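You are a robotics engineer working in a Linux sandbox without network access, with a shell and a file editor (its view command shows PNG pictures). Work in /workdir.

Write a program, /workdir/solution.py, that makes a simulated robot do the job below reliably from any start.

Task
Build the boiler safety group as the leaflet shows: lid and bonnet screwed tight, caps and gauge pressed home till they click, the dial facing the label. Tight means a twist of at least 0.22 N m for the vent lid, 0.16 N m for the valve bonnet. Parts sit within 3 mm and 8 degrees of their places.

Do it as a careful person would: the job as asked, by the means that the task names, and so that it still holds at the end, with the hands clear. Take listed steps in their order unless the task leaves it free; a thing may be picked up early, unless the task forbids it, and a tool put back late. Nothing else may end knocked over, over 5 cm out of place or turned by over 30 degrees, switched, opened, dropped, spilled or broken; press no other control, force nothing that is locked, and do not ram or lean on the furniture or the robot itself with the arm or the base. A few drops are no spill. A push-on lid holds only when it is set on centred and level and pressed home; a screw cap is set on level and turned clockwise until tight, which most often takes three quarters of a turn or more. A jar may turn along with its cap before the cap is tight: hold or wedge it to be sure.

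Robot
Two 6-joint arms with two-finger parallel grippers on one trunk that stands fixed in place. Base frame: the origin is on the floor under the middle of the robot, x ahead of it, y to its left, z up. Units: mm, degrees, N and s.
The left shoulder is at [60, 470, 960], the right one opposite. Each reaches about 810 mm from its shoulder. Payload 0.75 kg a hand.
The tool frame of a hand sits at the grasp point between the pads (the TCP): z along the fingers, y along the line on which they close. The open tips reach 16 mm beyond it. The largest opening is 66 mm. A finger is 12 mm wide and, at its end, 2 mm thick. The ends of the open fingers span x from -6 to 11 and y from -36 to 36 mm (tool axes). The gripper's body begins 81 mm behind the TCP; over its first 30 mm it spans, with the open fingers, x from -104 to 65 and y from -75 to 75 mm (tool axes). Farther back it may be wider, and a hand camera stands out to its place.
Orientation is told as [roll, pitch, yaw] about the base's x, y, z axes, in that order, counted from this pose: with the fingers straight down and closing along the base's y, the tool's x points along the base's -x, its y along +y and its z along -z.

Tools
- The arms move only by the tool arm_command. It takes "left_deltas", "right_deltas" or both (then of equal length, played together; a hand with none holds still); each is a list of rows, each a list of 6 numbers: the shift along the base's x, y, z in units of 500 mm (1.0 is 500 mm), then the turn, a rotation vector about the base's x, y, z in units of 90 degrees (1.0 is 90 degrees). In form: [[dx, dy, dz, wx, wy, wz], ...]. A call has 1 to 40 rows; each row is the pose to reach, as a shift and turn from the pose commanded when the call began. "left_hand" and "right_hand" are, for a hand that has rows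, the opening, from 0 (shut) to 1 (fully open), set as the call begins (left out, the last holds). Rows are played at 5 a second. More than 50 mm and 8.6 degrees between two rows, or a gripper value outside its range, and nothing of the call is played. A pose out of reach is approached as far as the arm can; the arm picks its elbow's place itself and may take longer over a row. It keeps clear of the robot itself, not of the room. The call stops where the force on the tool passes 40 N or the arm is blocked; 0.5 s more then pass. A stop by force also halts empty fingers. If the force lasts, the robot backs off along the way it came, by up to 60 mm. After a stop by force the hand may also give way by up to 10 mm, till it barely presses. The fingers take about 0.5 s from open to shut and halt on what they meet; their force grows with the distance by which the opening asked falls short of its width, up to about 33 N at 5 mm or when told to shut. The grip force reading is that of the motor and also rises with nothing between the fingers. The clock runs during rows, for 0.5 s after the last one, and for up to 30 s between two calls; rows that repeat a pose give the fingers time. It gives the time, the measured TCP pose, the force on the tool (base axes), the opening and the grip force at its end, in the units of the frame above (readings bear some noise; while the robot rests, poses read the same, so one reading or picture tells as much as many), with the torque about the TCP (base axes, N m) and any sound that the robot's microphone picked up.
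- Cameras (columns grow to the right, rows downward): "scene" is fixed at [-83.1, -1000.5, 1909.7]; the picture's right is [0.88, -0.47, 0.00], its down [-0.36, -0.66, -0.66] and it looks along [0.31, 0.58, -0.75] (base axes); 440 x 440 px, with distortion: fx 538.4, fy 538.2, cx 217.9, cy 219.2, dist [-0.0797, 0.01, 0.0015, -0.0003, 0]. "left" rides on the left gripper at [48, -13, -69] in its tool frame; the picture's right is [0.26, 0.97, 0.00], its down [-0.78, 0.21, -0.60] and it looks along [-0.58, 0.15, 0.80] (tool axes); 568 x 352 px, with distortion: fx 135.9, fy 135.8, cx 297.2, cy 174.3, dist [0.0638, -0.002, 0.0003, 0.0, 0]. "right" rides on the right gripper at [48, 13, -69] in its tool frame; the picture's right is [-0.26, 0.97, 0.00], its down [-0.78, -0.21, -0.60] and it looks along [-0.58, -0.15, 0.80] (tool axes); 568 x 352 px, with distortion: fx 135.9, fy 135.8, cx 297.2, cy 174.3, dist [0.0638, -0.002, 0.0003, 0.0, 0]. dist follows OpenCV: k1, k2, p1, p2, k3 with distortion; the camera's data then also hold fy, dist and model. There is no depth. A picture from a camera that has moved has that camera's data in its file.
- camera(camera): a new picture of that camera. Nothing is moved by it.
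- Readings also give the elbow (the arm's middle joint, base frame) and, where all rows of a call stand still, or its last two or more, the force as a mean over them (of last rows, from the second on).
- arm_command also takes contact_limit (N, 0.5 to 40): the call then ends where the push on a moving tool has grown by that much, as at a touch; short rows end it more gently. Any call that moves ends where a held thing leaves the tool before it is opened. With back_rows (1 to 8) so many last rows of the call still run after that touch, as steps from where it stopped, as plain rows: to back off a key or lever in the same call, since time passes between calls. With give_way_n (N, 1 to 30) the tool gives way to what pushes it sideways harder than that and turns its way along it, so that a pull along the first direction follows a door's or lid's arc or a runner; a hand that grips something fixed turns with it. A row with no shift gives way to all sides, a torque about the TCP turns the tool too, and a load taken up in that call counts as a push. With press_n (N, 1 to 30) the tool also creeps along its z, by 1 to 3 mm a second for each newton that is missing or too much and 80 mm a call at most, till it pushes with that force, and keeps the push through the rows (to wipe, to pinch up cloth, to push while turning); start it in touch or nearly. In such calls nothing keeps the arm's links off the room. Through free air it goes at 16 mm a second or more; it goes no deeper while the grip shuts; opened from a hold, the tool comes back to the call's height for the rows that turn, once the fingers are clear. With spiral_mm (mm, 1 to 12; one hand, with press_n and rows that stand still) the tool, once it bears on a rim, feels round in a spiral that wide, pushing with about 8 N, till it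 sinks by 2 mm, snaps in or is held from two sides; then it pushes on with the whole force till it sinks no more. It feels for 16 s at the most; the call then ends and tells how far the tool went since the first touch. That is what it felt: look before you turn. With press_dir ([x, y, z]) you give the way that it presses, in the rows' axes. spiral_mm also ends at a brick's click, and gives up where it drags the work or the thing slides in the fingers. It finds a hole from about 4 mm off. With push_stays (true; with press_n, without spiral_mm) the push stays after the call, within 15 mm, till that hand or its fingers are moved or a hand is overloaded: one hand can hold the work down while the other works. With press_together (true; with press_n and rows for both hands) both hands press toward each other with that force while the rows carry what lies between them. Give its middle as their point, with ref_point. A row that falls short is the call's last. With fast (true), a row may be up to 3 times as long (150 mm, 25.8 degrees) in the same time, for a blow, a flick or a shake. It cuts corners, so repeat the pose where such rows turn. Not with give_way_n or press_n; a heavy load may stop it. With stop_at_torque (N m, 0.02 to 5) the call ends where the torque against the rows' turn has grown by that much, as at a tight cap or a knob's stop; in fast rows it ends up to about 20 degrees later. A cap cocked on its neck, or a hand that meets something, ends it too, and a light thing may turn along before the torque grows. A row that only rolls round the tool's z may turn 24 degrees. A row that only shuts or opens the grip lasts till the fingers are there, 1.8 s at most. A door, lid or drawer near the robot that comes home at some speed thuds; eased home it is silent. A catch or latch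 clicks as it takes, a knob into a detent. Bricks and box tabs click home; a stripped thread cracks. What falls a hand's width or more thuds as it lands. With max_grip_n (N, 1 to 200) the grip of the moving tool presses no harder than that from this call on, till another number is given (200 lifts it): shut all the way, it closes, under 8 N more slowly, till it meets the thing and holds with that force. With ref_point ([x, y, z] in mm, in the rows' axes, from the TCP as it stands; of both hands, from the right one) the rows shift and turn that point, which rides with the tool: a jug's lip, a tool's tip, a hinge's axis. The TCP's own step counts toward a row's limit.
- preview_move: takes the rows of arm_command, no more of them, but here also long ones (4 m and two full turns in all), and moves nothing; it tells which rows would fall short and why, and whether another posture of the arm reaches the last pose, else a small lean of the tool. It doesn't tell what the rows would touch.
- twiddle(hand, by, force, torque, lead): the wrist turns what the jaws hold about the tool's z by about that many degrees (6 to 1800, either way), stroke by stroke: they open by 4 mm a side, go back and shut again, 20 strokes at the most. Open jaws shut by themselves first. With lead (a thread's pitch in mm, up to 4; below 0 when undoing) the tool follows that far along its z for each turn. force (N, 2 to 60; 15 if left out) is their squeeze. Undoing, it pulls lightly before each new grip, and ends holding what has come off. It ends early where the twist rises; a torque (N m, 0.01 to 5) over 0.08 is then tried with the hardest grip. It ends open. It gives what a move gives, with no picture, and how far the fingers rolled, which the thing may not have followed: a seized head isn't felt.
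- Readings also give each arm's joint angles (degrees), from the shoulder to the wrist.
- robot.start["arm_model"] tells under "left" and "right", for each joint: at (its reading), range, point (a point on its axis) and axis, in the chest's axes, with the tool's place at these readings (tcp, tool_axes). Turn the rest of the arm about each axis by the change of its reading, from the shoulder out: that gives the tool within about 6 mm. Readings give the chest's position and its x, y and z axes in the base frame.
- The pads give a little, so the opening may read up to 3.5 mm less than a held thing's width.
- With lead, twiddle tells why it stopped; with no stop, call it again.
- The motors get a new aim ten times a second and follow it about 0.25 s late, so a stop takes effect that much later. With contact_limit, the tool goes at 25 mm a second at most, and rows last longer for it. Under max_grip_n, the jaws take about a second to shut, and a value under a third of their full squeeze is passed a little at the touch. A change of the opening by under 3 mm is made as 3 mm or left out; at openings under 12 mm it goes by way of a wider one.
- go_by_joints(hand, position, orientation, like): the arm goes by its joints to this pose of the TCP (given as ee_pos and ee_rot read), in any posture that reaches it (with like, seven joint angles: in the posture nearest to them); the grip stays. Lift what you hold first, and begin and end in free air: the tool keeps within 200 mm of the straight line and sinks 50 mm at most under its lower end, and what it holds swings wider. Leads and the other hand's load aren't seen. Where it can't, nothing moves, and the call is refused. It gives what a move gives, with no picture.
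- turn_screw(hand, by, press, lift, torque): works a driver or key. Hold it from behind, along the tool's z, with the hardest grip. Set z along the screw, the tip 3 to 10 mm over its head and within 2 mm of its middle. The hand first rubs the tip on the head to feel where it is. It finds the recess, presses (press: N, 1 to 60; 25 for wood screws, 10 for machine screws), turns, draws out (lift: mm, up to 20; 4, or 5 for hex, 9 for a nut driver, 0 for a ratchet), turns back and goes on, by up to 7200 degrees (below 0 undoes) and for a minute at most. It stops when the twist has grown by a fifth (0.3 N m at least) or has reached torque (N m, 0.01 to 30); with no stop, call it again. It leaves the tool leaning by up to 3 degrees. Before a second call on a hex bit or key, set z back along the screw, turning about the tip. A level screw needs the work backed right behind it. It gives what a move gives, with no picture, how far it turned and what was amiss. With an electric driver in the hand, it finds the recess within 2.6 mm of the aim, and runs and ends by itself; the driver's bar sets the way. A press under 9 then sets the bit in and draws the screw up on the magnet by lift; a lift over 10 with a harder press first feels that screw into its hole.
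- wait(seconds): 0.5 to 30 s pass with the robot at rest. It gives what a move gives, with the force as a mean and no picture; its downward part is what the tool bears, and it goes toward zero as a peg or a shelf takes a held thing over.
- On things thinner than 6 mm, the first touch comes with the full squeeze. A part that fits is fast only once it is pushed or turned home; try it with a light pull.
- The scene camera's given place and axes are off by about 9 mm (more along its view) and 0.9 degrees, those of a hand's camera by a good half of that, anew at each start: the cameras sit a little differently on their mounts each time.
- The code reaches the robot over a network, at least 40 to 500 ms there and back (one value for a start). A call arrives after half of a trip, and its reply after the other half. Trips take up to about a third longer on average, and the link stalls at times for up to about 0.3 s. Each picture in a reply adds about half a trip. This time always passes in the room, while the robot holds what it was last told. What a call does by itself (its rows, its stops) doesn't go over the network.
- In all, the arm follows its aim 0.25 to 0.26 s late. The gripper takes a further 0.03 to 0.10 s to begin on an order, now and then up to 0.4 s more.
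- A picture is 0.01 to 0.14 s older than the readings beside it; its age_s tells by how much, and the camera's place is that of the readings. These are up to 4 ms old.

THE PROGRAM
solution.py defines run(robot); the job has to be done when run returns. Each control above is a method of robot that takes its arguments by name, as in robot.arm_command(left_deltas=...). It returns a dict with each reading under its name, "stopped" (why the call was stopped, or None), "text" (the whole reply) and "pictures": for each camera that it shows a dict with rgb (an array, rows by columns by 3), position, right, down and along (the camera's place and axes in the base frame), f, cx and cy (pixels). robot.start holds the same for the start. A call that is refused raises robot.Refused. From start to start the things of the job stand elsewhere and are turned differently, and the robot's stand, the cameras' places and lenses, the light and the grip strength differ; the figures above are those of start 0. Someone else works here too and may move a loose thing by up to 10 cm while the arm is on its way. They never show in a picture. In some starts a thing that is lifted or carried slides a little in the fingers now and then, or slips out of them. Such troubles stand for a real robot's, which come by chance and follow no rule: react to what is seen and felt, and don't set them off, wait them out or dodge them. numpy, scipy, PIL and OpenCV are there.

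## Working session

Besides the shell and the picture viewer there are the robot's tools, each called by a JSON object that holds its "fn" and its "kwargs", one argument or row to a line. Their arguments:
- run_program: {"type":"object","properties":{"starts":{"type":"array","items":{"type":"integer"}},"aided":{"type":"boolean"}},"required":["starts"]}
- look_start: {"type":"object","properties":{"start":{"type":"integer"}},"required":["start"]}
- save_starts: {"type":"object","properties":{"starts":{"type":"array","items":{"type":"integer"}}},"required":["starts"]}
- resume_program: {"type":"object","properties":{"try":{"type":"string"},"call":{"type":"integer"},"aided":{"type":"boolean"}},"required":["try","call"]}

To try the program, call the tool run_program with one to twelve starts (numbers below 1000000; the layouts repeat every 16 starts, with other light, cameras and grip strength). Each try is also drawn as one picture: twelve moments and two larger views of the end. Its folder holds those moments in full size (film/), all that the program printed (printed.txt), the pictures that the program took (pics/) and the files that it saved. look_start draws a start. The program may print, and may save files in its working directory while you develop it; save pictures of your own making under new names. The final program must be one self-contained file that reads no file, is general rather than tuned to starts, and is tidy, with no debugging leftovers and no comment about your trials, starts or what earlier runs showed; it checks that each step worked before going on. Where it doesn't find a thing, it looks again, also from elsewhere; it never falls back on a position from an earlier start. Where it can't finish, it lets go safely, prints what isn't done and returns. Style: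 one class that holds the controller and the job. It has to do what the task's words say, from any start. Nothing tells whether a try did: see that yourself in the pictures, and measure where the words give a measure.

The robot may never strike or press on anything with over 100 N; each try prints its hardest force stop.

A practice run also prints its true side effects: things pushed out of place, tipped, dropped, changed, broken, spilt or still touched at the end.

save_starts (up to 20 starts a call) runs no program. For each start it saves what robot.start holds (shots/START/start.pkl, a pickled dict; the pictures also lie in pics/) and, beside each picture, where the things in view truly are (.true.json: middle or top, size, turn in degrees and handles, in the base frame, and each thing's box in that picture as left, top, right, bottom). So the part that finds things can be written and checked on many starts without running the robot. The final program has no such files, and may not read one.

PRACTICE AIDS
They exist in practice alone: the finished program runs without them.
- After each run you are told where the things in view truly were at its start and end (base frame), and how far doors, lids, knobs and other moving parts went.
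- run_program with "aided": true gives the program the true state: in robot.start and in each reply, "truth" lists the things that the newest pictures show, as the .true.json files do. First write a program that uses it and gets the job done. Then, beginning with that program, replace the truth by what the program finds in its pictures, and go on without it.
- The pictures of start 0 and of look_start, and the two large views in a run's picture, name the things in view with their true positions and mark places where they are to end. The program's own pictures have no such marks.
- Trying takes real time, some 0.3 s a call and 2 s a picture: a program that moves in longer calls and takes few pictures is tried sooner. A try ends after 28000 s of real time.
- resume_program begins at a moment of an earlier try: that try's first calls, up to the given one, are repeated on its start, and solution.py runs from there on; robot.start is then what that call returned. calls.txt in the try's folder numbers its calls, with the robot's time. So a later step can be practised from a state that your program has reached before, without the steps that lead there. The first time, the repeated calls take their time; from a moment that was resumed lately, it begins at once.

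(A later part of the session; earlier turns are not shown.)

```bash
cd /workdir/src; cat k_robot.py
```

```text
# ------------------------------------------------------------------------------------------------- the builder

class Trouble(Exception):
    """A step did not work out."""


class SafetyGroupBuilder:
    """Calibrates the arms by sight, then finds, fetches, fits and checks each part in the leaflet's order."""

    TRAVEL_HEIGHT = 215.
    STAND_SHIFT = 36.
    MODEL_NOISE = variance(.45, .1)
    SURVEY_PLACES = ((120, 450), (150, 250), (130, 60), (-120, 120), (-120, 400))

    def __init__(self, robot):
        self.robot = robot
        self.arms = [Item(side=side, sign=sign, errors=np.zeros(20), offset=np.zeros(6), play=np.zeros(6), load=None,
                          balance=np.array([5.15, .01, -.27]), mount=None, rays=None)
                     for side, sign in (('left', 1), ('right', -1))]
        self.layout = self.rough_layout = np.array([480., 0, 732, 0])
        self.clicks, self.watcher = 0, None
        self.read(robot.start)
        for arm in self.arms:
            arm.drawn_mount = invert(self.read_tool(arm)) @ self.read_camera(robot.start['pictures'][arm.side])
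        self.prior = np.diag(np.r_[80, 80, 4, 15, ARM_ERROR_SPREAD, ARM_ERROR_SPREAD] ** -2.)
        self.doubt = np.linalg.inv(self.prior)
        self.sightings, self.views, self.failed_grips = [], [], []
        self.stand, self.stand_pushed = Item(**vars(STAND)), False
        self.parts = {part.name: part for part in make_parts()}
        self.steps = [Item(part=self.parts[name], site=site, mouth=mouth, rest=rest, home=home, twist=TWISTS.get(name),
                           pushed=name in PUSH_FITS, reached=False, clicked=False, turned=0, done=False)
                      for name, site, mouth, rest, home in STEPS]

    # ------------------------------------------------------------------------------------------------ readings

    def read(self, reply):
        """Takes in a reply. The joints are fitted to both their own readings and the tool's."""
        self.reply = reply
        self.clicks += 'snap' in reply['text']
        for arm in self.arms:
            joints = np.delete(reply[arm.side + '_joint angles'], 2) * [-arm.sign, 1, 1, -arm.sign, 1, -arm.sign]
            axes = Rotation.from_euler('xyz', reply[arm.side + '_ee_rot'], degrees=True).as_matrix() * [-1, 1, -1]
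            tools = links(joints + np.vstack([np.zeros(6), .01 * np.eye(6)]))[-1]
            weight = np.repeat([.15, 1], 3)
            slope = gap(tools[1:], tools[0]) / .01 * weight
            miss = gap(pose(reply[arm.side + '_ee_pos'] - SHOULDERS[arm.side], axes), tools[0]) * weight
            arm.joints = joints + np.linalg.solve(slope @ slope.T + np.eye(6), slope @ miss)
            arm.opening, arm.twist = reply[arm.side + '_gripper_width'], reply[arm.side + '_wrist_torque'][2]
            arm.force = reply[arm.side + '_force'] @ self.work_frame()[:3, :3]

    @staticmethod
    def read_tool(arm):
        return pose(SHOULDERS[arm.side]) @ links(arm.joints)[-1]

    @staticmethod
    def read_camera(picture):
        left, _, right = np.linalg.svd(np.c_[picture['right'], picture['down'], picture['along']])
        return pose(picture['position'], left @ right)

    def work_frame(self):
        return pose(self.layout[:3]) @ spin(2, self.layout[3])

    def tool(self, arm, joints=None):
        """The true pose of the tool in the work frame."""
        return nudge(true_tool(arm.side, arm.joints if joints is None else joints, arm.errors, self.layout), arm.offset)

    def joints_at(self, arm, tool, least_bend=0):
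        shoulder, tip = arm_frames(arm.side, arm.errors, self.layout)
        tool = invert(shoulder) @ nudge(tool, -arm.offset) @ invert(tip)
        return joints_for(tool, arm.errors[12:14], least_bend) - arm.errors[:6]

    def joints_near(self, arm, tool, least_elbow=JOINT_LOW[2] - 2):
        """Joint positions for a pose, pulled in where it is out of reach."""
        return np.clip(self.joints_at(arm, tool, least_elbow - ELBOW_BEND), JOINT_LOW - 4, JOINT_HIGH + .5)

    def shoulder(self, arm):
        return arm_frames(arm.side, arm.errors, self.layout)[0][:3, 3]

    def outward(self, arm, place):
        """The azimuth from the shoulder to a place."""
        return heading(place - self.shoulder(arm))

    # -------------------------------------------------------------------------------------------------- moving

    @staticmethod
    def stride(path, step, turn_step):
        """The length of each leg of a joint path, in steps of the given shift or turn."""
        tools = links(path)[-1]
        moves = gap(tools[1:], tools[:-1])
        return np.maximum(np.linalg.norm(moves[:, :3], axis=1) / step, np.linalg.norm(moves[:, 3:], axis=1) / turn_step)

    def send(self, arm, commands, opening=None, **options):
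        """Plays joint commands, given without sag, as rows. Returns whether all of them were played."""
        commands = np.vstack([arm.joints + arm.play, commands])
        parts = np.ceil(self.stride(commands, 45, 7.8) / (3 if options.get('fast') else 1) + 1e-9).astype(int)
        commands = np.vstack([np.linspace(a, b, n + 1)[1:] for a, b, n in zip(commands, commands[1:], parts)])
        for first in range(0, len(commands), 40):
            chunk = np.vstack([arm.joints + arm.play, commands[first:first + 40]])
            tools = links(chunk - joint_sag(np.vstack([arm.joints, chunk[1:]])))[-1]
            options[arm.side + '_deltas'] = (gap(tools[1:], tools[0]) / ([500] * 3 + [90] * 3)).tolist()
            if opening is not None:
                options[arm.side + '_hand'] = float(np.clip(opening / MAX_OPENING, 0, 1))
            try:
                self.read(self.robot.arm_command(**options))
            except self.robot.Refused as refusal:
                raise Trouble(f'a move was refused: {refusal}') from None
            arm.play = chunk[-1] - arm.joints
            if 'commanded pose is now the measured' in self.reply['text']:
                arm.play = joint_sag(arm.joints)
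            if 'left the tool' in self.reply['text']:
                self.read(dict(self.robot.wait(seconds=1.5), stopped=self.reply['stopped']))
            if arm.load and arm.opening < 2.5:
                raise Trouble(f'the {arm.load.name} slipped out of the fingers')
            if self.reply['stopped']:
                return False
        return True

    def follow(self, arm, path, hold=1, free=True, share=1, push=0, **options):
        """Follows joint positions, leading each joint by a share of its play and by what it yields under a push
        downward. In free air, what is left over is learnt."""
        band = joint_play(arm.joints)
        lead, place, commands = np.clip(arm.play / band, -1, 1), arm.joints, []
        for joints, band in zip(path, joint_play(path)):
            moves = abs(joints - place) > .02
            lead, place = np.where(moves, share * np.sign(joints - place), lead), np.where(moves, joints, place)
            commands.append(joints + lead * band)
        commands = np.array(commands + commands[-1:] * hold)
        if push:
            yielding = joint_torques(commands, -push * Z, links(commands)[-1][:, :3, 3]) / JOINT_STIFFNESS
            commands += yielding * np.minimum(np.arange(1, len(commands) + 1) / 3, 1)[:, None]
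        done = self.send(arm, commands, **options)
        if done and free:
            arm.play = lead * band
        return done

    def paced(self, arm, path, step, turn_step):
        """Rows along a joint path that start and end gently."""
        path = np.vstack([arm.joints, path])
        length = np.r_[0, np.cumsum(self.stride(path, step, turn_step) + 1e-9)]
        count = int(np.ceil(length[-1] + 1))
        pace = np.cumsum(np.minimum(np.minimum(np.arange(count) + .8, np.arange(count)[::-1] + .35), 1))
        return np.array([np.interp(pace / pace[-1] * length[-1], length, column) for column in path.T]).T

    def line(self, arm, start, goal):
        """Joint positions along a straight line."""
        return self.joints_near(arm, nudge(start, np.linspace(0, 1, 13)[1:, None] * gap(goal, start)))

    def slide(self, arm, goal, step=25, **options):
        """A straight move; step is the length of a row."""
        path = self.paced(arm, self.line(arm, self.tool(arm), goal), step, min(step / 2, 6))
        return self.follow(arm, path, **options)

    def travel(self, arm, goal, **options):
        """Up, across above everything on the board with the elbow well bent, and down."""
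        start = self.tool(arm)
        moves = gap(goal, start)
        if np.linalg.norm(moves[:2]) < 25 and np.linalg.norm(moves[3:]) < 15:
            path = self.line(arm, start, goal)
        else:
            arm.offset = np.zeros(6)
            start = self.tool(arm)
            above = [rise(max(self.TRAVEL_HEIGHT - tool[2, 3], 0)) @ tool for tool in (start, goal)]
            above = self.tool(arm, self.joints_near(arm, np.array(above), least_elbow=50))
            up, down = self.line(arm, start, above[0]), self.line(arm, goal, above[1])[::-1]
            across = self.tool(arm, np.linspace(up[-1], down[0], 25))
            across[:, 2, 3] = np.maximum(across[:, 2, 3], self.TRAVEL_HEIGHT)
            path = np.vstack([up, self.joints_near(arm, across), down, self.joints_near(arm, goal)])
        if not self.follow(arm, self.paced(arm, path, 55, 13), hold=2, fast=True, **options):
            raise Trouble(f'the {arm.side} arm was stopped on its way')

    def steer(self, arm, goal, point, tolerance, tries=4):
        """Trims a point of the tool toward its place in the goal pose. The joints stick, so it takes a few tries."""
        for _ in range(tries):
            miss = carry(goal, point) - carry(self.tool(arm), point)
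            if np.hypot(*miss[:2]) < tolerance and abs(miss[2]) < 2 * tolerance:
                break
            miss[2] *= abs(miss[2]) > 1.2 * tolerance
            self.follow(arm, self.joints_near(arm, pose(miss) @ self.tool(arm))[None], share=.75)

    def set_fingers(self, arm, opening, rows=2, **options):
        self.send(arm, np.tile(arm.joints + arm.play, (rows, 1)), opening, **options)

    def park_pose(self, arm):
        joints = np.array([-8. * arm.sign, -15, 112, 0, 80, 0])
        return self.tool(arm, joints)

    def park(self, arm):
        self.watcher = None
        if abs(self.joints_at(arm, self.park_pose(arm)) - arm.joints).max() > 5:
            self.travel(arm, self.park_pose(arm))

    def other(self, arm):
        return self.arms[arm is self.arms[0]]

    def make_way(self, arm):
        self.park(self.other(arm))

    # ------------------------------------------------------------------------------------------------- looking

    def snap(self, arm):
        """A picture from a hand's camera, placed as the arm's model says."""
        picture = self.robot.camera(camera=arm.side)['pictures'][arm.side]
        joints = joints_for(pose(-SHOULDERS[arm.side]) @ self.read_camera(picture) @ invert(arm.drawn_mount))
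        arm.play, arm.joints = arm.play + arm.joints - joints, joints
        rgb = picture['rgb'].astype(np.float32)
        view = Item(arm=arm, rgb=rgb, joints=joints, opening=arm.opening, distortion=np.array(picture['dist'], float),
                    focal=np.array([picture['f'], picture['fy']]), centre=np.array([picture['cx'], picture['cy']]),
                    hidden=np.zeros(rgb.shape[:2], np.uint8), shares=None)
        height, width = view.hidden.shape
        if arm.rays is None:
            arm.rays = sight_lines(view, mesh(np.arange(.5, height, 2), np.arange(.5, width, 2))[:, ::-1].copy())
        view.balance = arm.balance
        if arm.mount is None:
            arm.mount = camera_mount([view], arm.drawn_mount)
        view.camera = self.tool(arm) @ arm.mount
        covered = behind_fingers(arm.mount[:3, 3], arm.rays @ arm.mount[:3, :3].T, arm.opening)
        other = self.other(arm)
        seen_from = invert(self.tool(other)) @ view.camera
        if np.linalg.norm(seen_from[:3, 3]) < 400:
            rays = arm.rays @ seen_from[:3, :3].T
            covered |= behind_fingers(seen_from[:3, 3], rays, other.opening)
            covered |= np.isfinite(cast([Item(pose=np.eye(4), solids=HAND_BODY)], seen_from[:3, 3], rays)[0])
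        view.hidden = cv2.dilate(np.kron(covered.reshape(height // 2, -1), np.ones((2, 2))).astype(np.uint8),
                                 np.ones((5, 5)))
        view.hidden[:3] = view.hidden[-3:] = view.hidden[:, :3] = view.hidden[:, -3:] = 1
        expected = cast(self.world()[:2], view.camera[:3, 3], arm.rays[::7] @ view.camera[:3, :3].T)[1]
        board = (expected == MATERIAL['wood']) & (view.hidden[::2, ::2].ravel()[::7] == 0)
        if board.sum() > 80:
            colours = cv2.blur(rgb, (3, 3))[::2, ::2].reshape(-1, 3)[::7]
            arm.balance = view.balance = board_colour(log_colour(colours[board]))
        return view

    def world(self):
        """Everything whose place is known."""
        for arm in self.arms:
            if arm.load:
                arm.load.pose = self.tool(arm) @ arm.load.grip
        for part in self.fitted():
            part.pose = self.stand.pose @ part.seat
        return [BOARD, self.stand] + [part for part in self.parts.values() if part.pose is not None]

    def platform(self):
        return Item(pose=invert(self.work_frame()), solids=[PLATFORM])

    def fitted(self):
        return [part for part in self.parts.values() if part.seat is not None]

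    def camera_model(self, arm, joints):
        """Camera poses at the joint positions, and their derivatives by the layout and both arms' errors."""
        own = np.r_[:4, np.arange(20) + (4 if arm is self.arms[0] else 24)]
        values = np.r_[self.layout, arm.errors] + np.vstack([np.zeros(24), .01 * np.eye(24)])[:, None]
        cameras = true_tool(arm.side, joints, values[..., 4:], values[..., :4]) @ arm.mount
        slopes = np.zeros((len(joints), 6, 44))
        slopes[..., own] = gap(cameras[1:], cameras[0]).transpose(1, 2, 0) / .01
        return cameras[0], slopes

    def calibrate(self):
        """Fits the stand's place and both arms' errors to all camera poses that were measured so far."""
        for _ in range(4 if len(self.sightings) < 8 else 1):
            values = np.r_[self.layout, self.arms[0].errors, self.arms[1].errors]
            firmness, pull = self.prior.copy(), self.prior @ (np.r_[self.rough_layout, np.zeros(40)] - values)
            for arm in self.arms:
                own = [sighting for sighting in self.sightings if sighting.side == arm.side]
                if not own:
                    continue
                cameras, slopes = self.camera_model(arm, np.array([sighting.joints for sighting in own]))
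                for sighting, camera, slope in zip(own, cameras, slopes):
                    miss = gap(sighting.pose, camera)
                    weight = 1 / (1 + miss @ sighting.information @ miss / 30) if sighting.used else 1
                    firmness += weight * slope.T @ sighting.information @ slope
                    pull += weight * slope.T @ (sighting.pull + sighting.information @ miss)
            self.doubt = np.linalg.inv(firmness)
            self.layout, self.arms[0].errors, self.arms[1].errors = np.split(values + self.doubt @ pull, [4, 24])
        self.sightings[-1].used = True

    def locate(self, view):
        """Finds a view's true camera pose from the board and the stand, and learns from it."""
        arm, world = view.arm, self.world()
        (camera,), (slope,) = self.camera_model(arm, view.joints[None])
        spread = slope @ self.doubt @ slope.T + self.MODEL_NOISE

        def measure(frame, radius):
            view.camera = frame
            found = []
            for body in (BOARD, self.stand):
                edges = contour(view, body, world, 2.5 if radius < 5 else 5)
                found.append((-edge_motion(edges, frame[:3, 3]), *find_edges(view, edges, radius)))
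            return map(np.concatenate, zip(*found))
        rough = np.sqrt(np.trace(spread[3:, 3:])) > 1
        fit = align(camera, spread, measure, (30, 22, 16, 12, 8, 6, 4, 3, 2, 2) if rough else (5, 3, 2))
        view.camera, view.support = fit.pose, fit.support
        if fit.support * fit.count > (150 if rough else 40) and fit.support > .35:
            soften = np.linalg.inv(np.eye(6) + fit.information @ self.MODEL_NOISE)
            self.sightings.append(Item(side=arm.side, joints=view.joints, pose=fit.pose, used=False,
                                       information=soften @ fit.information, pull=soften @ fit.pull))
            self.calibrate()
        elif rough:
            return False
        else:
            view.camera = camera
        arm.offset = gap(view.camera @ invert(arm.mount), true_tool(arm.side, view.joints, arm.errors, self.layout))
        self.views = self.views[-23:] + [view]
        return True

    def look(self, arm):
        view = self.snap(arm)
        if self.stand_pushed:
            fit_body(self.stand, [view], self.world(), variance([4, 4, .01], [.01, .01, 2]), (12, 8, 5, 3, 2))
            self.stand_pushed = False
        if not self.locate(view):
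            raise Trouble('the stand is not where it was seen')
        return view

    def lookouts(self, arm, place, distances, azimuths):
        """Tool poses from which the camera looks past the fingers at a place, and how awkward each of them is."""
        azimuth, lean, ahead, distance = mesh(azimuths, range(-20, 71, 5), range(-5, 30, 5), distances).T
        tools = aim(place, self.outward(arm, place) + azimuth, lean)
        sight = (tools @ spin(1, -ahead))[:, :3, 2]
        tools[:, :3, 3] += place - distance[:, None] * sight - carry(tools, arm.drawn_mount[:3, 3])
        points = carry(tools, np.vstack([finger_points(MAX_OPENING)[::3], hand_points(arm.sign)]))
        top = widened(heights(self.world() + [NEIGHBOURS]), 24).clip(58)
        blocked = (headroom(top, points) < 25) | (headroom(heights([self.platform()]), points) < 10)
        joints = self.joints_at(arm, tools)
        cost = .7 * abs(ahead - 10) + .4 * (distance - distances[0]) + 1e3 * blocked + 500 * (joint_room(joints) < 4)
        return Item(tool=tools, joints=joints, azimuth=azimuth, sight=sight, slant=lean + ahead, cost=cost)

    def lookout(self, arm, place, distance, turned=0, slant=15):
        """The best tool pose to see a place from about that distance, side and slant."""
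        found = self.lookouts(arm, place, distance + np.array([0, 40, 80]), turned + np.arange(-40, 41, 20))
        return found.tool[np.argmin(found.cost + abs(found.slant - slant) + .3 * abs(found.azimuth - turned))]

    def arm_points(self, arm, joints):
        """Points on the hand, and points along the forearm."""
        tool = self.tool(arm, joints)
        frames = links(joints)
        elbow, wrist = ((tool @ invert(frames[-1]) @ frames[k])[..., None, :3, 3] for k in (2, 4))
        hand = carry(tool, np.vstack([finger_points(MAX_OPENING)[::7], hand_points(arm.sign)[::2]]))
        return hand, elbow + np.linspace(0, 1, 7)[:, None] * (wrist - elbow)

    def watch(self, arm, place):
        """Sets the other hand where its camera sees a place on the stand from the side of the working hand."""
        other, tool = self.other(arm), self.tool(arm)
        found = self.lookouts(other, place, [170, 200, 230, 270], np.arange(-60, 61, 10))
        skew = abs(angle_between(found.sight * [1, 1, 0], np.cross(Z, tool[:3, 1])) - 80)
        cost = found.cost + .6 * abs(found.slant - 58) + .5 * skew
        hand, forearm = (points.reshape(-1, 3) for points in
                         self.arm_points(arm, self.joints_at(arm, rise(np.array([-70, -35, 0, 30])) @ tool)))
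        for k in np.argsort(cost)[:(cost < 300).sum()]:
            own_hand, own_forearm = self.arm_points(other, found.joints[k])
            if min(cdist(own_hand, hand).min() - 45, cdist(own_hand, forearm).min() - 80,
                   cdist(own_forearm, hand).min() - 80, cdist(own_forearm, forearm).min() - 120) > 0:
                self.travel(other, found.tool[k], opening=MAX_OPENING)
                self.watcher = other
                return

    def look_at(self, arm, place, distance, turned=0, slant=15):
        self.make_way(arm)
        self.travel(arm, self.lookout(arm, np.asarray(place, float), distance, turned, slant), opening=MAX_OPENING)
        return self.look(arm)

    def find_bearings(self):
        """Finds the stand, calibrates both arms and their cameras against it and looks over the bench."""
        for arm in self.arms:
            self.park(arm)
        for arm in self.arms:
            views = []
            for x, y in ((0, 60), (60, 0), (-60, 120), (0, -60)):
                lookout = self.lookout(arm, np.array([x, arm.sign * y, 0]), 320, slant=25)
                self.travel(arm, lookout, opening=MAX_OPENING)
                views.append(self.snap(arm))
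                if not self.sightings:
                    found, score = find_stand(views[-1])
                    if score < .08:
                        continue
                    place = carry(self.work_frame(), np.r_[found[:2], 0])
                    self.layout = self.rough_layout = np.r_[place, self.layout[3] + found[2]]
                if self.locate(views[-1]):
                    break
            else:
                raise Trouble('the stand was not found')
            for x, y, distance, turned in ((0, 40, 230, 35), (40, 130, 260, -35), (30, 310, 250, 0)):
                views.append(self.look_at(arm, (x, arm.sign * y, 0), distance, arm.sign * turned))
                arm.mount = camera_mount(views, arm.drawn_mount)
                self.calibrate()
            for x, y in self.SURVEY_PLACES:
                self.look_at(arm, (x, arm.sign * y, 0), 260)
            self.park(arm)
```

```bash
cd /workdir/src; cat n_job.py z_run.py
```

```text
    # ------------------------------------------------------------------------------------------ handling parts

    @staticmethod
    def way_out(tool):
        """The steepest way up that runs along the pads."""
        return unit(Z - tool[2, 1] * tool[:3, 1])

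    def take(self, part, move):
        """Grips a part as planned, after a last look at it, and lifts it. For a part that lies flat, the fingertips
        go down onto the board."""
        arm, part.pose = move.arm, move.start
        goal = part.pose @ invert(move.grip)
        away = self.way_out(goal)
        self.make_way(arm)
        self.travel(arm, pose(40 * away) @ goal, opening=self.opened(move.width), max_grip_n=part.squeeze)
        view = self.look(arm)
        score = self.refine(part, [view])
        self.note('take', part, arm.side, 'w', move.width, 'cost %.0f' % move.cost, 'lean %.0f' % angle_between(goal[:3, 2], -Z), move.final, 'score %.2f' % score, gap(part.pose, move.start)[:3], views=[view])
        if score < .17:
            raise Trouble(f'the {part.name} is no longer where it was')
        goal = part.pose @ invert(move.grip)
        self.failed_grips.append(goal)
        if not self.slide(arm, pose(6 * away) @ goal, step=10, contact_limit=20):
            raise Trouble(f'the hand met something on its way to the {part.name}')
        self.steer(arm, pose(6 * away) @ goal, 0 * Z, 1, 3)
        self.steer(arm, goal, 0 * Z, 1.3, 3)
        if np.linalg.norm(gap(goal, self.tool(arm))[:3]) > 7:
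            raise Trouble(f'the hand does not get down to the {part.name}')
        if carry(part.pose, part.hull)[:, 2].max() < carry(goal, finger_points(move.width))[:, 2].min() + 3:
            self.slide(arm, rise(-4) @ goal, step=3, free=False)
        before = self.tool(arm)
        self.set_fingers(arm, 0, rows=6)
        self.note('shut', part, gap(before, goal)[:3], gap(self.tool(arm), before)[:3], arm.opening)
        if not -5 < arm.opening - move.width < 3:
            self.set_fingers(arm, self.opened(move.width))
            raise Trouble(f'the fingers missed the {part.name}')
        tool, held = self.tool(arm), invert(move.grip)
        grip = invert(tool) @ part.pose @ held
        grip = nudge(grip, np.r_[-grip[1, 3] * Y, swing(grip[:3, 1], Y)])
        arm.load, part.grip, part.width, part.last_rest = part, grip @ move.grip, move.width, part.pose
        self.failed_grips.pop()
        self.slide(arm, rise(30) @ tool, step=10)

    def both_views(self, arm):
        return [self.look(eye) for eye in (arm, self.watcher) if eye]

    def check_load(self, arm):
        """Measures how the part sits in the fingers, and tells how well it shows. It is taken to have slid only if
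        that fits clearly better."""
        views, part = self.both_views(arm), arm.load
        tool, world, fits = self.tool(arm), self.world(), []
        start = part.pose
        for shift, angle, radii in ((1, 2, (3, 2, 2)), (5, 12, (12, 8, 6, 4, 3, 2, 2))):
            part.pose = start
            spread = hinged(variance([shift, .5, shift], [.7, angle, .7]), tool[:3, :3], start[:3, 3] - tool[:3, 3])
            fits.append(fit_body(part, views, world, spread, radii))
        fit = fits[int(fits[1].support > fits[0].support + .1)]
        part.pose, part.grip = fit.pose, invert(tool) @ fit.pose
        self.note('load', part, *[(gap(invert(tool) @ f.pose, invert(tool) @ start)[[0, 1, 2, 4]], round(f.support, 2), f.count) for f in fits], views=views)
        return fit.support

    def foot(self, arm):
        """Where the held part's lower end is, seen from the stand."""
        return (invert(self.stand.pose) @ self.tool(arm) @ arm.load.grip)[:3, 3]

    def let_go(self, arm):
        part, tool = arm.load, self.tool(arm)
        part.pose, part.grip, arm.load = tool @ part.grip, None, None
        self.set_fingers(arm, self.opened(part.width), rows=3)
        if arm.opening < self.opened(part.width) - 5:
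            self.set_fingers(arm, arm.opening, rows=1)
            self.slide(arm, rise(10) @ tool, step=3)
            self.set_fingers(arm, self.opened(part.width), rows=3)
        self.slide(arm, pose(45 * self.way_out(tool)) @ tool, step=12)

    def set_down(self, arm, frame):
        """Leaves the held part on the board."""
        part = arm.load
        self.travel(arm, rise(25) @ frame @ invert(part.grip))
        part.last_rest = frame
        self.check_load(arm)
        self.slide(arm, rise(7) @ frame @ invert(part.grip), step=8)
        self.slide(arm, rise(-4) @ frame @ invert(part.grip), step=3, free=False)
        self.let_go(arm)
        part.pose = pose(np.r_[part.pose[:2, 3], frame[2, 3]], frame[:3, :3])

    def reach_round(self, arm, tool, opening):
        """Brings the open fingers down round something on the stand."""
        self.make_way(arm)
        self.travel(arm, rise(40) @ tool, opening=opening, max_grip_n=200)
        self.look(arm)
        if not self.slide(arm, tool, step=10, contact_limit=20):
            raise Trouble('the hand met something on the stand')

    def shift_stand(self, place):
        """Takes the stand by the gauge's socket and slides it over the board. The arm yields, so it aims beyond."""
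        azimuth, lean = mesh(range(0, 360, 10), range(0, 50, 5)).T
        tools, maps = self.on_arc(carry(self.stand.pose, SOCKET + 69 * Z), azimuth, lean), self.obstacles(None)
        cost = np.array([self.rate(arm, tools, np.full(len(tools), 30), maps) for arm in self.arms])
        if not np.isfinite(cost.min()):
            raise Trouble('neither hand can get at the stand')
        arm, tool = self.arms[cost.min(1).argmin()], tools[cost.min(0).argmin()]
        self.reach_round(arm, tool, self.opened(30))
        self.steer(arm, tool, 0 * Z, 1, 3)
        self.set_fingers(arm, 0, rows=6)
        before = self.tool(arm)
        goal, lead = pose((place - self.stand.pose[:3, 3]) * [1, 1, 0]) @ before, np.zeros(3)
        for _ in range(6):
            self.slide(arm, pose(lead) @ goal, step=3, free=False)
            miss = gap(goal, self.tool(arm))[:3] * [1, 1, 0]
            self.note('shifting', None, lead, miss, arm.force.round())
            if np.linalg.norm(miss) < 3:
                break
            lead = np.clip(lead + .8 * miss, -30, 30)
        self.follow(arm, arm.joints[None], free=False)
        self.stand.pose = pose(gap(self.tool(arm), before)[:3] * [1, 1, 0]) @ self.stand.pose
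        self.note('shifted', None, place, self.stand.pose[:3, 3], arm.opening, arm.force.round(), cost.min())
        self.stand_pushed = True
        self.set_fingers(arm, self.opened(30), rows=3)
        self.slide(arm, rise(70) @ self.tool(arm), step=12)
        self.look(arm)

    def upright(self, arm, place, yaw):
        """The tool pose that has the held part upright at a place on the stand."""
        return self.stand.pose @ pose(place) @ spin(2, yaw) @ invert(arm.load.grip)

    def wiggle_down(self, arm, place, yaw):
        """Lowers a ring in small circles over a rim at that place, so that no side of it stays on the rim."""
        share = np.linspace(0, 1, 33)[:, None]
        places = place + 1.5 * spin(2, 4 * 360 * share[:, 0])[:, :3, 0] + (2 - 8 * share) * Z
        self.follow(arm, self.joints_near(arm, self.upright(arm, places, yaw)), hold=0, free=False)
        self.note('wiggled', arm.load, self.foot(arm) - place, arm.force.round())

    def lower(self, arm, step, place, yaw, height, feel):
        """Lowers the held part from above a place. If it catches, it may feel round for the hole. Returns whether
        its foot came down to about that height."""
        if step.part.solids[0].bore:
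            self.wiggle_down(arm, place + step.mouth * Z, yaw)
        enough = min(height + (10 if step.rest == step.home else 3), step.mouth - 3)
        low = min(height - 2 * (height == step.rest), step.mouth - 7)
        for level in np.linspace(step.mouth - 7, low, int(np.ceil((step.mouth - 7 - low) / 11)) + 1):
            self.slide(arm, self.upright(arm, place + level * Z, yaw), step=3, free=False)
            self.note('lower', arm.load, level, self.foot(arm) - step.site, arm.force.round())
            if self.foot(arm)[2] > max(level + 4.5, enough):
                break
        if feel and self.foot(arm)[2] > enough:
            self.send(arm, np.tile(arm.joints + arm.play, (3, 1)), press_n=5, press_dir=[0, 0, -1], spiral_mm=5)
            self.note('spiral', arm.load, self.foot(arm) - step.site, arm.force.round())
            if self.foot(arm)[2] < height - 1 and height > step.rest:
                self.slide(arm, rise(height - self.foot(arm)[2]) @ self.tool(arm), step=3)
        return self.foot(arm)[2] < enough

    def release_height(self, arm, step, yaw, strict):
        """The height at which the fingers have room to open, as the part now sits in them."""
        heights = self.release_heights(step)
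        tools = self.upright(arm, step.site + (heights[:, None] + 1) * Z, yaw)
        cost = self.rate(arm, tools, np.full(len(tools), arm.load.width), self.obstacles(arm.load)) + .25 * heights
        if strict and not np.isfinite(cost.min()):
            raise Trouble(f'the {arm.load.name} has slid in the fingers')
        return heights[::-1][cost[::-1].argmin()]

    def insert(self, arm, step, end):
        """Carries the held part to its site and lowers it into place, measuring it anew before each try."""
        part, planned, yaw = arm.load, arm.load.grip, heading((invert(self.stand.pose) @ end)[:3, 0])
        above = step.site + (step.mouth + 5) * Z
        self.travel(arm, self.upright(arm, above + 20 * Z, yaw))
        self.watch(arm, carry(self.stand.pose, above + 5 * Z))
        self.check_load(arm)
        step.reached, part.last_rest = True, self.stand.pose @ pose(step.site + step.rest * Z) @ spin(2, yaw)
        for count, aside in enumerate(PECKS):
            self.slide(arm, self.upright(arm, above + 3 * Z, yaw), step=6)
            self.check_load(arm)
            slid = abs(gap(part.grip, planned))
            height = self.release_height(arm, step, yaw, slid[3:].max() > 8 or slid[:3].max() > 6)
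            self.steer(arm, self.upright(arm, above + aside, yaw), part.grip[:3, 3], .7)
            self.note('aimed', arm.load, self.foot(arm) - step.site, height)
            if self.lower(arm, step, step.site + aside, yaw, height, feel=count > 0 and part.name not in PLIANT):
                return
            self.stand_pushed = True
        raise Trouble(f'the {part.name} does not go in')

    def push_down(self, arm, force, **options):
        """Pushes straight down from where the tool is."""
        joints = self.joints_near(arm, rise(-1) @ self.tool(arm))
        self.follow(arm, joints[None], hold=4, free=False, push=force, **options)

    def press_home(self, arm, clicks):
        """Pushes harder and harder till one click more than the given number has been heard."""
        for force in (6, 10, 14, 18, 23, 28, 34):
            if self.clicks > clicks:
                break
            self.push_down(arm, force)
            self.note('press', arm.load, force, self.foot(arm), arm.force.round(), self.clicks - clicks)
        self.follow(arm, arm.joints[None], free=False)
        self.stand_pushed = True
        return self.clicks > clicks

    def is_seated(self, step, views, height):
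        """Fits a part on the stand to the pictures, and tells whether it sits at its site with its foot that low."""
        part, seat, fits = step.part, pose(step.site + height * Z), []
        part.seat, before = None, part.pose
        for lift in (0, 4, 8, 12):
            part.pose = self.stand.pose @ rise(lift) @ seat
            fits.append(fit_body(part, views, self.world(), variance([.7, .7, 3], [2.5, 2.5, 5]), (4, 3, 2, 2)))
        fit = max(fits, key=lambda fit: fit.support)
        part.pose, miss = fit.pose, gap(invert(self.stand.pose) @ fit.pose, seat)
        self.note('seat', part, *[(f.pose[2, 3].round(1), round(f.support, 2), f.count) for f in fits], miss, views=views)
        if fit.support < .25:
            part.pose = before
        elif np.hypot(*miss[:2]) < 4 and miss[2] < 2.8 and np.linalg.norm(miss[3:]) < 7:
            part.seat = seat
        return part.seat is not None

    def inspect(self, step):
        """Pictures of a site from two sides."""
        place = carry(self.stand.pose, step.site + (step.home + step.part.height - 10) * Z)
        return [self.look_at(self.nearest_arm(place), place, 150, turned, 50) for turned in (-40, 40)]

    # ------------------------------------------------------------------------------------------------ screwing

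    @staticmethod
    def on_arc(place, azimuth, lean):
        return aim(place, azimuth, lean) @ pose((-2.4, 0, -6))

    def widest_arc(self, part, place, width):
        """The arm, the lean and the azimuths between which a cap can be turned farthest in one stroke."""
        maps, arcs = self.obstacles(part), []
        for arm in self.arms:
            azimuths = self.outward(arm, place) + np.arange(150, -151, -5.)
            for lean in range(0, 50, 5):
                cost = self.rate(arm, self.on_arc(place, azimuths, lean), np.full(len(azimuths), width), maps)
                for count in range(8, 30, 3):
                    costs = np.lib.stride_tricks.sliding_window_view(cost, count).mean(1)
                    arcs.append((5 * count - .5 * lean - 6 * costs.min(), arm, lean, azimuths[costs.argmin():][:count]))
        worth, *best = max(arcs, key=lambda arc: arc[0])
        if not np.isfinite(worth):
            raise Trouble(f'no hand has room to turn the {part.name}')
        return best

    def stroke(self, arm, place, azimuths, lean, **options):
        """Moves the tool round a place. Returns whether it came through."""
        path = self.joints_near(arm, self.on_arc(carry(self.stand.pose, place), azimuths, lean))
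        return self.follow(arm, self.paced(arm, path, 20, 6), **options)

    def tighten(self, arm, place, azimuths, lean, twist):
        """Turns in small steps till the twist is well past what is asked, or the fingers slide under more than that."""
        felt = []
        for azimuth in azimuths[1:10, None]:
            self.stroke(arm, place, azimuth, lean, free=False)
            felt.append(arm.twist)
            if arm.twist > 2 * twist + .1:
                break
        self.note('tighten', None, felt)
        return max(felt) > 2 * twist + .1 or np.median(felt[-4:]) > twist + .12

    def screw(self, step):
        """Turns a cap clockwise, stroke by stroke, till it is tight."""
        part, (height, width) = step.part, step.part.waist
        place, opening, stiff = step.site + (step.home + height + 2) * Z, width + 16, False
        arm, lean, azimuths = self.widest_arc(part, carry(self.stand.pose, place), width)

        def start():
            return self.on_arc(carry(self.stand.pose, place), azimuths[0], lean)
        self.reach_round(arm, start(), opening)
        for _ in range(8 + 300 // len(azimuths)):
            self.steer(arm, start(), np.array([2.4, 0, 6]), 1, 2)
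            self.set_fingers(arm, 0, rows=4)
            if not -5 < arm.opening - width < 3:
                raise Trouble(f'the fingers missed the {part.name}')
            before, tight = self.tool(arm), False
            if stiff:
                stiff, tight = False, self.tighten(arm, place, azimuths, lean, step.twist)
            else:
                stiff = not self.stroke(arm, place, azimuths[1:], lean, free=False, stop_at_torque=.2)
            turned = -gap(self.tool(arm), before)[5]
            step.turned += turned
            self.note('stroke', part, arm.side, lean, turned, step.turned, arm.twist, arm.force.round(), stiff, tight)
            self.set_fingers(arm, opening)
            if tight:
                self.slide(arm, rise(40) @ self.tool(arm), step=12)
                self.stand_pushed = True
                return
            self.stroke(arm, place + 2 * Z, azimuths[azimuths >= min(azimuths[0] - turned, azimuths[0])][::-1], lean)
        raise Trouble(f'the {part.name} does not get tight')

    # ------------------------------------------------------------------------------------------------- the job

    @staticmethod
    def release_heights(step):
        """The heights at which a part may be let go. One that only lies there may drop the last bit."""
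        return np.arange(step.rest, step.mouth - 5, 4)[:5 if step.rest == step.home else 1]

    def goals(self, step):
        """The poses in which a part may be let go at its site."""
        height, yaw = mesh(self.release_heights(step), np.arange(0, 360 if step.part.round else 1, 10)).T
        return self.stand.pose @ pose(step.site + height[:, None] * Z) @ spin(2, yaw)

    def fetch(self, step):
        """Gets a part into a hand, in a grip that suits its site, by way of stopovers if need be."""
        for _ in range(5):
            self.find(step.part)
            if not np.isfinite(self.access(step.part)):
                self.shift_stand(self.best_stand_place(step.part))
                continue
            move = self.plan(step.part, self.goals(step))
            self.take(step.part, move)
            if move.final:
                return move
            if move.end[2, 3] > step.home:
                self.insert(move.arm, step, move.end)
                self.let_go(move.arm)
            else:
                self.set_down(move.arm, move.end)
        raise Trouble(f'the {step.part.name} can not be turned the right way')

    def set_on(self, step):
        """Sets a part on its site, presses it home if it is a push fit, and gives pictures of it."""
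        move = self.fetch(step)
        clicks = self.clicks
        self.insert(move.arm, step, move.end)
        step.clicked = step.pushed and self.press_home(move.arm, clicks)
        self.let_go(move.arm)
        if step.pushed and not step.clicked:
            raise Trouble(f'the {step.part.name} did not click')
        return self.both_views(move.arm) if self.watcher else self.inspect(step)

    def fit(self, step):
        """Does one step of the leaflet, or what is left of it."""
        name, height = step.part.name, step.rest if step.twist else step.home
        placed = step.clicked if step.pushed else step.reached
        if not (placed and self.is_seated(step, self.inspect(step), height)):
            if not self.is_seated(step, self.set_on(step), height):
                raise Trouble(f'the {name} does not sit right')
        if step.twist:
            self.screw(step)
            if not self.is_seated(step, self.inspect(step), step.home):
                raise Trouble(f'the {name} is not screwed down')
        step.done = True

    def put_away(self, arm):
        """Leaves the held part on a free patch of the board."""
        part = arm.load
        held = spin(2, np.arange(0, 360, 20.)) @ pose(axes=(self.tool(arm) @ part.grip)[:3, :3])
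        proper = np.concatenate([self.equivalents(part, frame) for frame in self.stopovers(part) if frame[2, 3] < 40])
        poses = np.concatenate([proper] + [self.resting(part, place, held) for place in self.free_patches(part)])
        maps, widths = self.obstacles(part), np.full(len(poses), part.width)
        for drop in range(0, 40, 4):
            cost = self.rate(arm, rise(drop) @ poses @ invert(part.grip), widths, maps)
            cost[len(proper):] += 100
            if np.isfinite(cost.min()):
                break
        self.set_down(arm, rise(drop) @ poses[-1 - cost[::-1].argmin()])
        next(step for step in self.steps if step.part is part).reached = False

    def free_hands(self):
        """Empties both hands after a trouble and takes them clear of the work. A part that has slipped out is first
        looked for where it was last taken or brought."""
        self.stand_pushed = True
        for arm in self.arms:
            tool = self.tool(arm)
            if arm.load and arm.opening < 2.5:
                part, arm.load = arm.load, None
                part.pose, part.grip = part.last_rest, None
            if not arm.load:
                self.set_fingers(arm, arm.opening + 10)
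            if tool[2, 3] < 180:
                self.slide(arm, rise(30) @ tool, step=10)
        for arm in self.arms:
            if arm.load:
                self.make_way(arm)
                self.put_away(arm)

    def attempt(self, work, tries):
        """Tries a piece of work till it succeeds, freeing the hands after each trouble or failed computation."""
        for count in range(tries):
            try:
                if count:
                    self.free_hands()
                work()
                return True
            except (Trouble, ValueError) as trouble:
                print(f'Trouble: {trouble}.')
                self.note('TROUBLE', None, str(trouble))
        return False

    def finish(self):
        self.free_hands()
        for arm in self.arms:
            self.park(arm)

    def build(self):
        if self.attempt(self.find_bearings, 2):
            self.spot(self.parts.values(), self.views)
            for step in self.steps:
                if not self.attempt(lambda: self.fit(step), 10):
                    break
        self.attempt(self.finish, 3)
        left = [step.part.name for step in self.steps if not step.done]
        print('Not fitted: ' + ', '.join(left) + '.' if left else 'The safety group is built.')


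def run(robot):
    SafetyGroupBuilder(robot).build()
```

```bash
cd /workdir/src; cat m_plan.py
```

```text
    # ------------------------------------------------------------------------------------------------ planning

    def obstacles(self, but):
        """Height maps of everything but a part, widened by three margins."""
        top = heights([BOARD, NEIGHBOURS, self.platform()] + self.others(but))
        return [widened(top, margin) for margin in (2, 6, 10)]

    def rate(self, arm, tools, widths, maps):
        """How awkward it is to open the fingers at each tool pose and rise from it; infinite where it can't be."""
        cost = np.full(len(tools), np.inf)
        fit = np.flatnonzero((tools[:, 2, 2] < -np.cos(np.radians(61))) & (abs(tools[:, 2, 1]) < .6))
        for lift in (25, 0):
            joints = self.joints_at(arm, rise(lift) @ tools[fit]) if len(fit) else np.zeros((0, 6))
            fit, joints = fit[joint_room(joints) > 1], joints[joint_room(joints) > 1]
        for share in np.array_split(np.arange(len(fit)), len(fit) // 2000 + 1):
            q, tool, width = joints[share], tools[fit[share]], widths[fit[share]]
            fingers = carry(tool, np.hstack([finger_points(self.opened(width)), finger_points(width, 0)]))
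            tight, loose = headroom(maps[0], fingers), headroom(maps[1], fingers)
            near, far = (headroom(top, carry(tool, hand_points(arm.sign))) for top in maps[1:])
            lean = np.degrees(np.arctan2(-tool[:, 2, 0], -tool[:, 2, 2]))
            cost[fit[share]] = (np.where((tight > .7) & (near > 4), 0, np.inf) + 4 * (loose < .7)
                                + np.maximum(4 - tight, 0) + .25 * np.clip(20 - far, 0, 60)
                                + .1 * np.maximum(11 - joint_room(q), 0) ** 2 + .2 * np.maximum(40 - q[:, 4], 0)
                                + .1 * np.maximum(65 - q[:, 2], 0) + ((lean - 12) / 20) ** 2 + 30 * abs(tool[:, 2, 1]))
        for failed in self.failed_grips:
            cost[fit] += 12 * np.all(abs(tools[fit] - failed) < [.25, .25, .25, 15], axis=(1, 2))
        return cost

    @staticmethod
    def opened(width):
        return np.minimum(width + 13, MAX_OPENING)

    @staticmethod
    def equivalents(part, frame):
        """The poses that look the same as the given one."""
        if not part.round:
            return frame[None]
        level = heading(frame[2, :2]) if abs(frame[2, 2]) < .99 else 0
        return frame @ spin(2, level + np.arange(0, 360, 10.))

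    def options(self, grips, poses, maps):
        """For each arm and grip, the cost of the best of the given part poses, and which one that is. The lower
        a pose, the better."""
        tools = (poses[:, None] @ invert(grips.pose)).reshape(-1, 4, 4)
        cost = np.array([self.rate(arm, tools, np.tile(grips.width, len(poses)), maps) for arm in self.arms])
        cost = cost.reshape(2, len(poses), -1) + .25 * (poses[:, 2, 3:] - poses[:, 2, 3].min())
        return cost.min(1), cost.argmin(1)

    def free_patches(self, part):
        """For each arm, a place on the board with room for a part."""
        top = heights([BOARD] + self.others(part))
        room = cv2.distanceTransform(np.uint8(abs(top) < .1), cv2.DIST_L2, 3) * MAP_STEP
        for arm in self.arms:
            places = mesh(np.arange(-80, 100, 10), arm.sign * np.arange(150, 340, 10), [0])
            free = room[tuple(((places[:, :2] - MAP_CORNER) / MAP_STEP).astype(int).T)]
            reach = np.linalg.norm(places - self.shoulder(arm), axis=1)
            yield places[np.argmax(np.minimum(free, part.size + 40) - .1 * abs(reach - 480))]

    @staticmethod
    def resting(part, place, turned):
        """The poses in which a part, turned in one of the given ways, rests on the board."""
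        turned = turned @ rise(-part.height / 2)
        return list(pose(place - carry(turned[0], part.hull)[:, 2].min() * Z) @ turned)

    def stopovers(self, part):
        """Poses in which a part can be left for a new grip: on free patches of the board, or in its socket."""
        frames, yaws = [], spin(2, np.arange(0, 360, 30.))
        for place in self.free_patches(part):
            for tilt in part.tilts[:2] if part.round else (np.copysign(90, -part.pose[2, 0] - .3),):
                frames += self.resting(part, place, yaws[:None if tilt else 1] @ spin(1, tilt))
        return frames + ([] if part.round else list(self.stand.pose @ pose(SOCKET + 62 * Z) @ yaws))

    def access(self, part):
        """The cost of the best way to pick a part up."""
        cost, _ = self.options(part.grips, self.equivalents(part, part.pose), self.obstacles(part))
        return (cost + part.grips.cost).min()

    def best_stand_place(self, part):
        """Where to slide the stand, within what is allowed, so that a hand gets at a part behind it."""
        home, found = self.stand.pose, []
        loose = widened(heights([body for body in self.others(part)[1:] if body.seat is None] + [part]), 2)
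        plate = mesh(np.linspace(-55, 55, 23), np.linspace(-120, 120, 49), [1])
        for place in self.STAND_SHIFT * spin(2, np.arange(0, 360, 30.))[:, :3, 0]:
            self.stand.pose = pose(place, home[:3, :3])
            if headroom(loose, carry(self.stand.pose, plate)) > 0:
                found.append((self.access(part), place))
        self.stand.pose = home
        cost, place = min(found, key=lambda pair: pair[0], default=(np.inf, None))
        if not np.isfinite(cost):
            raise Trouble(f'neither hand can get at the {part.name}')
        return place

    def plan(self, part, goals):
        """The next move of a part: to one of the goal poses if any grip allows it, else to a stopover on the way."""
        maps, here = self.obstacles(part), self.equivalents(part, part.pose)
        start, first = self.options(part.grips, here, maps)
        usable = np.isfinite(start.min(0))
        grips, first, start = subset(part.grips, usable), first[:, usable], (start + part.grips.cost)[:, usable]
        stops, worth = [goals], np.zeros(1)
        rated = [self.options(grips, goals, maps)]
        if (start + rated[0][0]).min() > 45:
            stops += [self.equivalents(part, frame) for frame in self.stopovers(part)]
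            rated += [self.options(grips, poses, maps) for poses in stops[1:]]
            usual = subset(part.grips, part.grips.cost < 12)
            cost = np.array([self.options(usual, poses, maps)[0] for poses in stops])
            for _ in range(4):
                onward = (cost + worth[:, None, None]).min(0) + usual.cost
                worth = np.r_[0, 25 + (cost[1:] + onward).min((1, 2))]
        total = start + np.array([cost for cost, _ in rated]) + worth[:, None, None]
        stop, k, g = np.unravel_index(total.argmin(), total.shape)
        if not np.isfinite(total.min()):
            raise Trouble(f'neither hand can take the {part.name} where it has to go')
        return Item(arm=self.arms[k], grip=grips.pose[g], width=grips.width[g], start=here[first[k, g]],
                    end=stops[stop][rated[stop][1][k, g]], final=stop == 0, cost=total.min())
```

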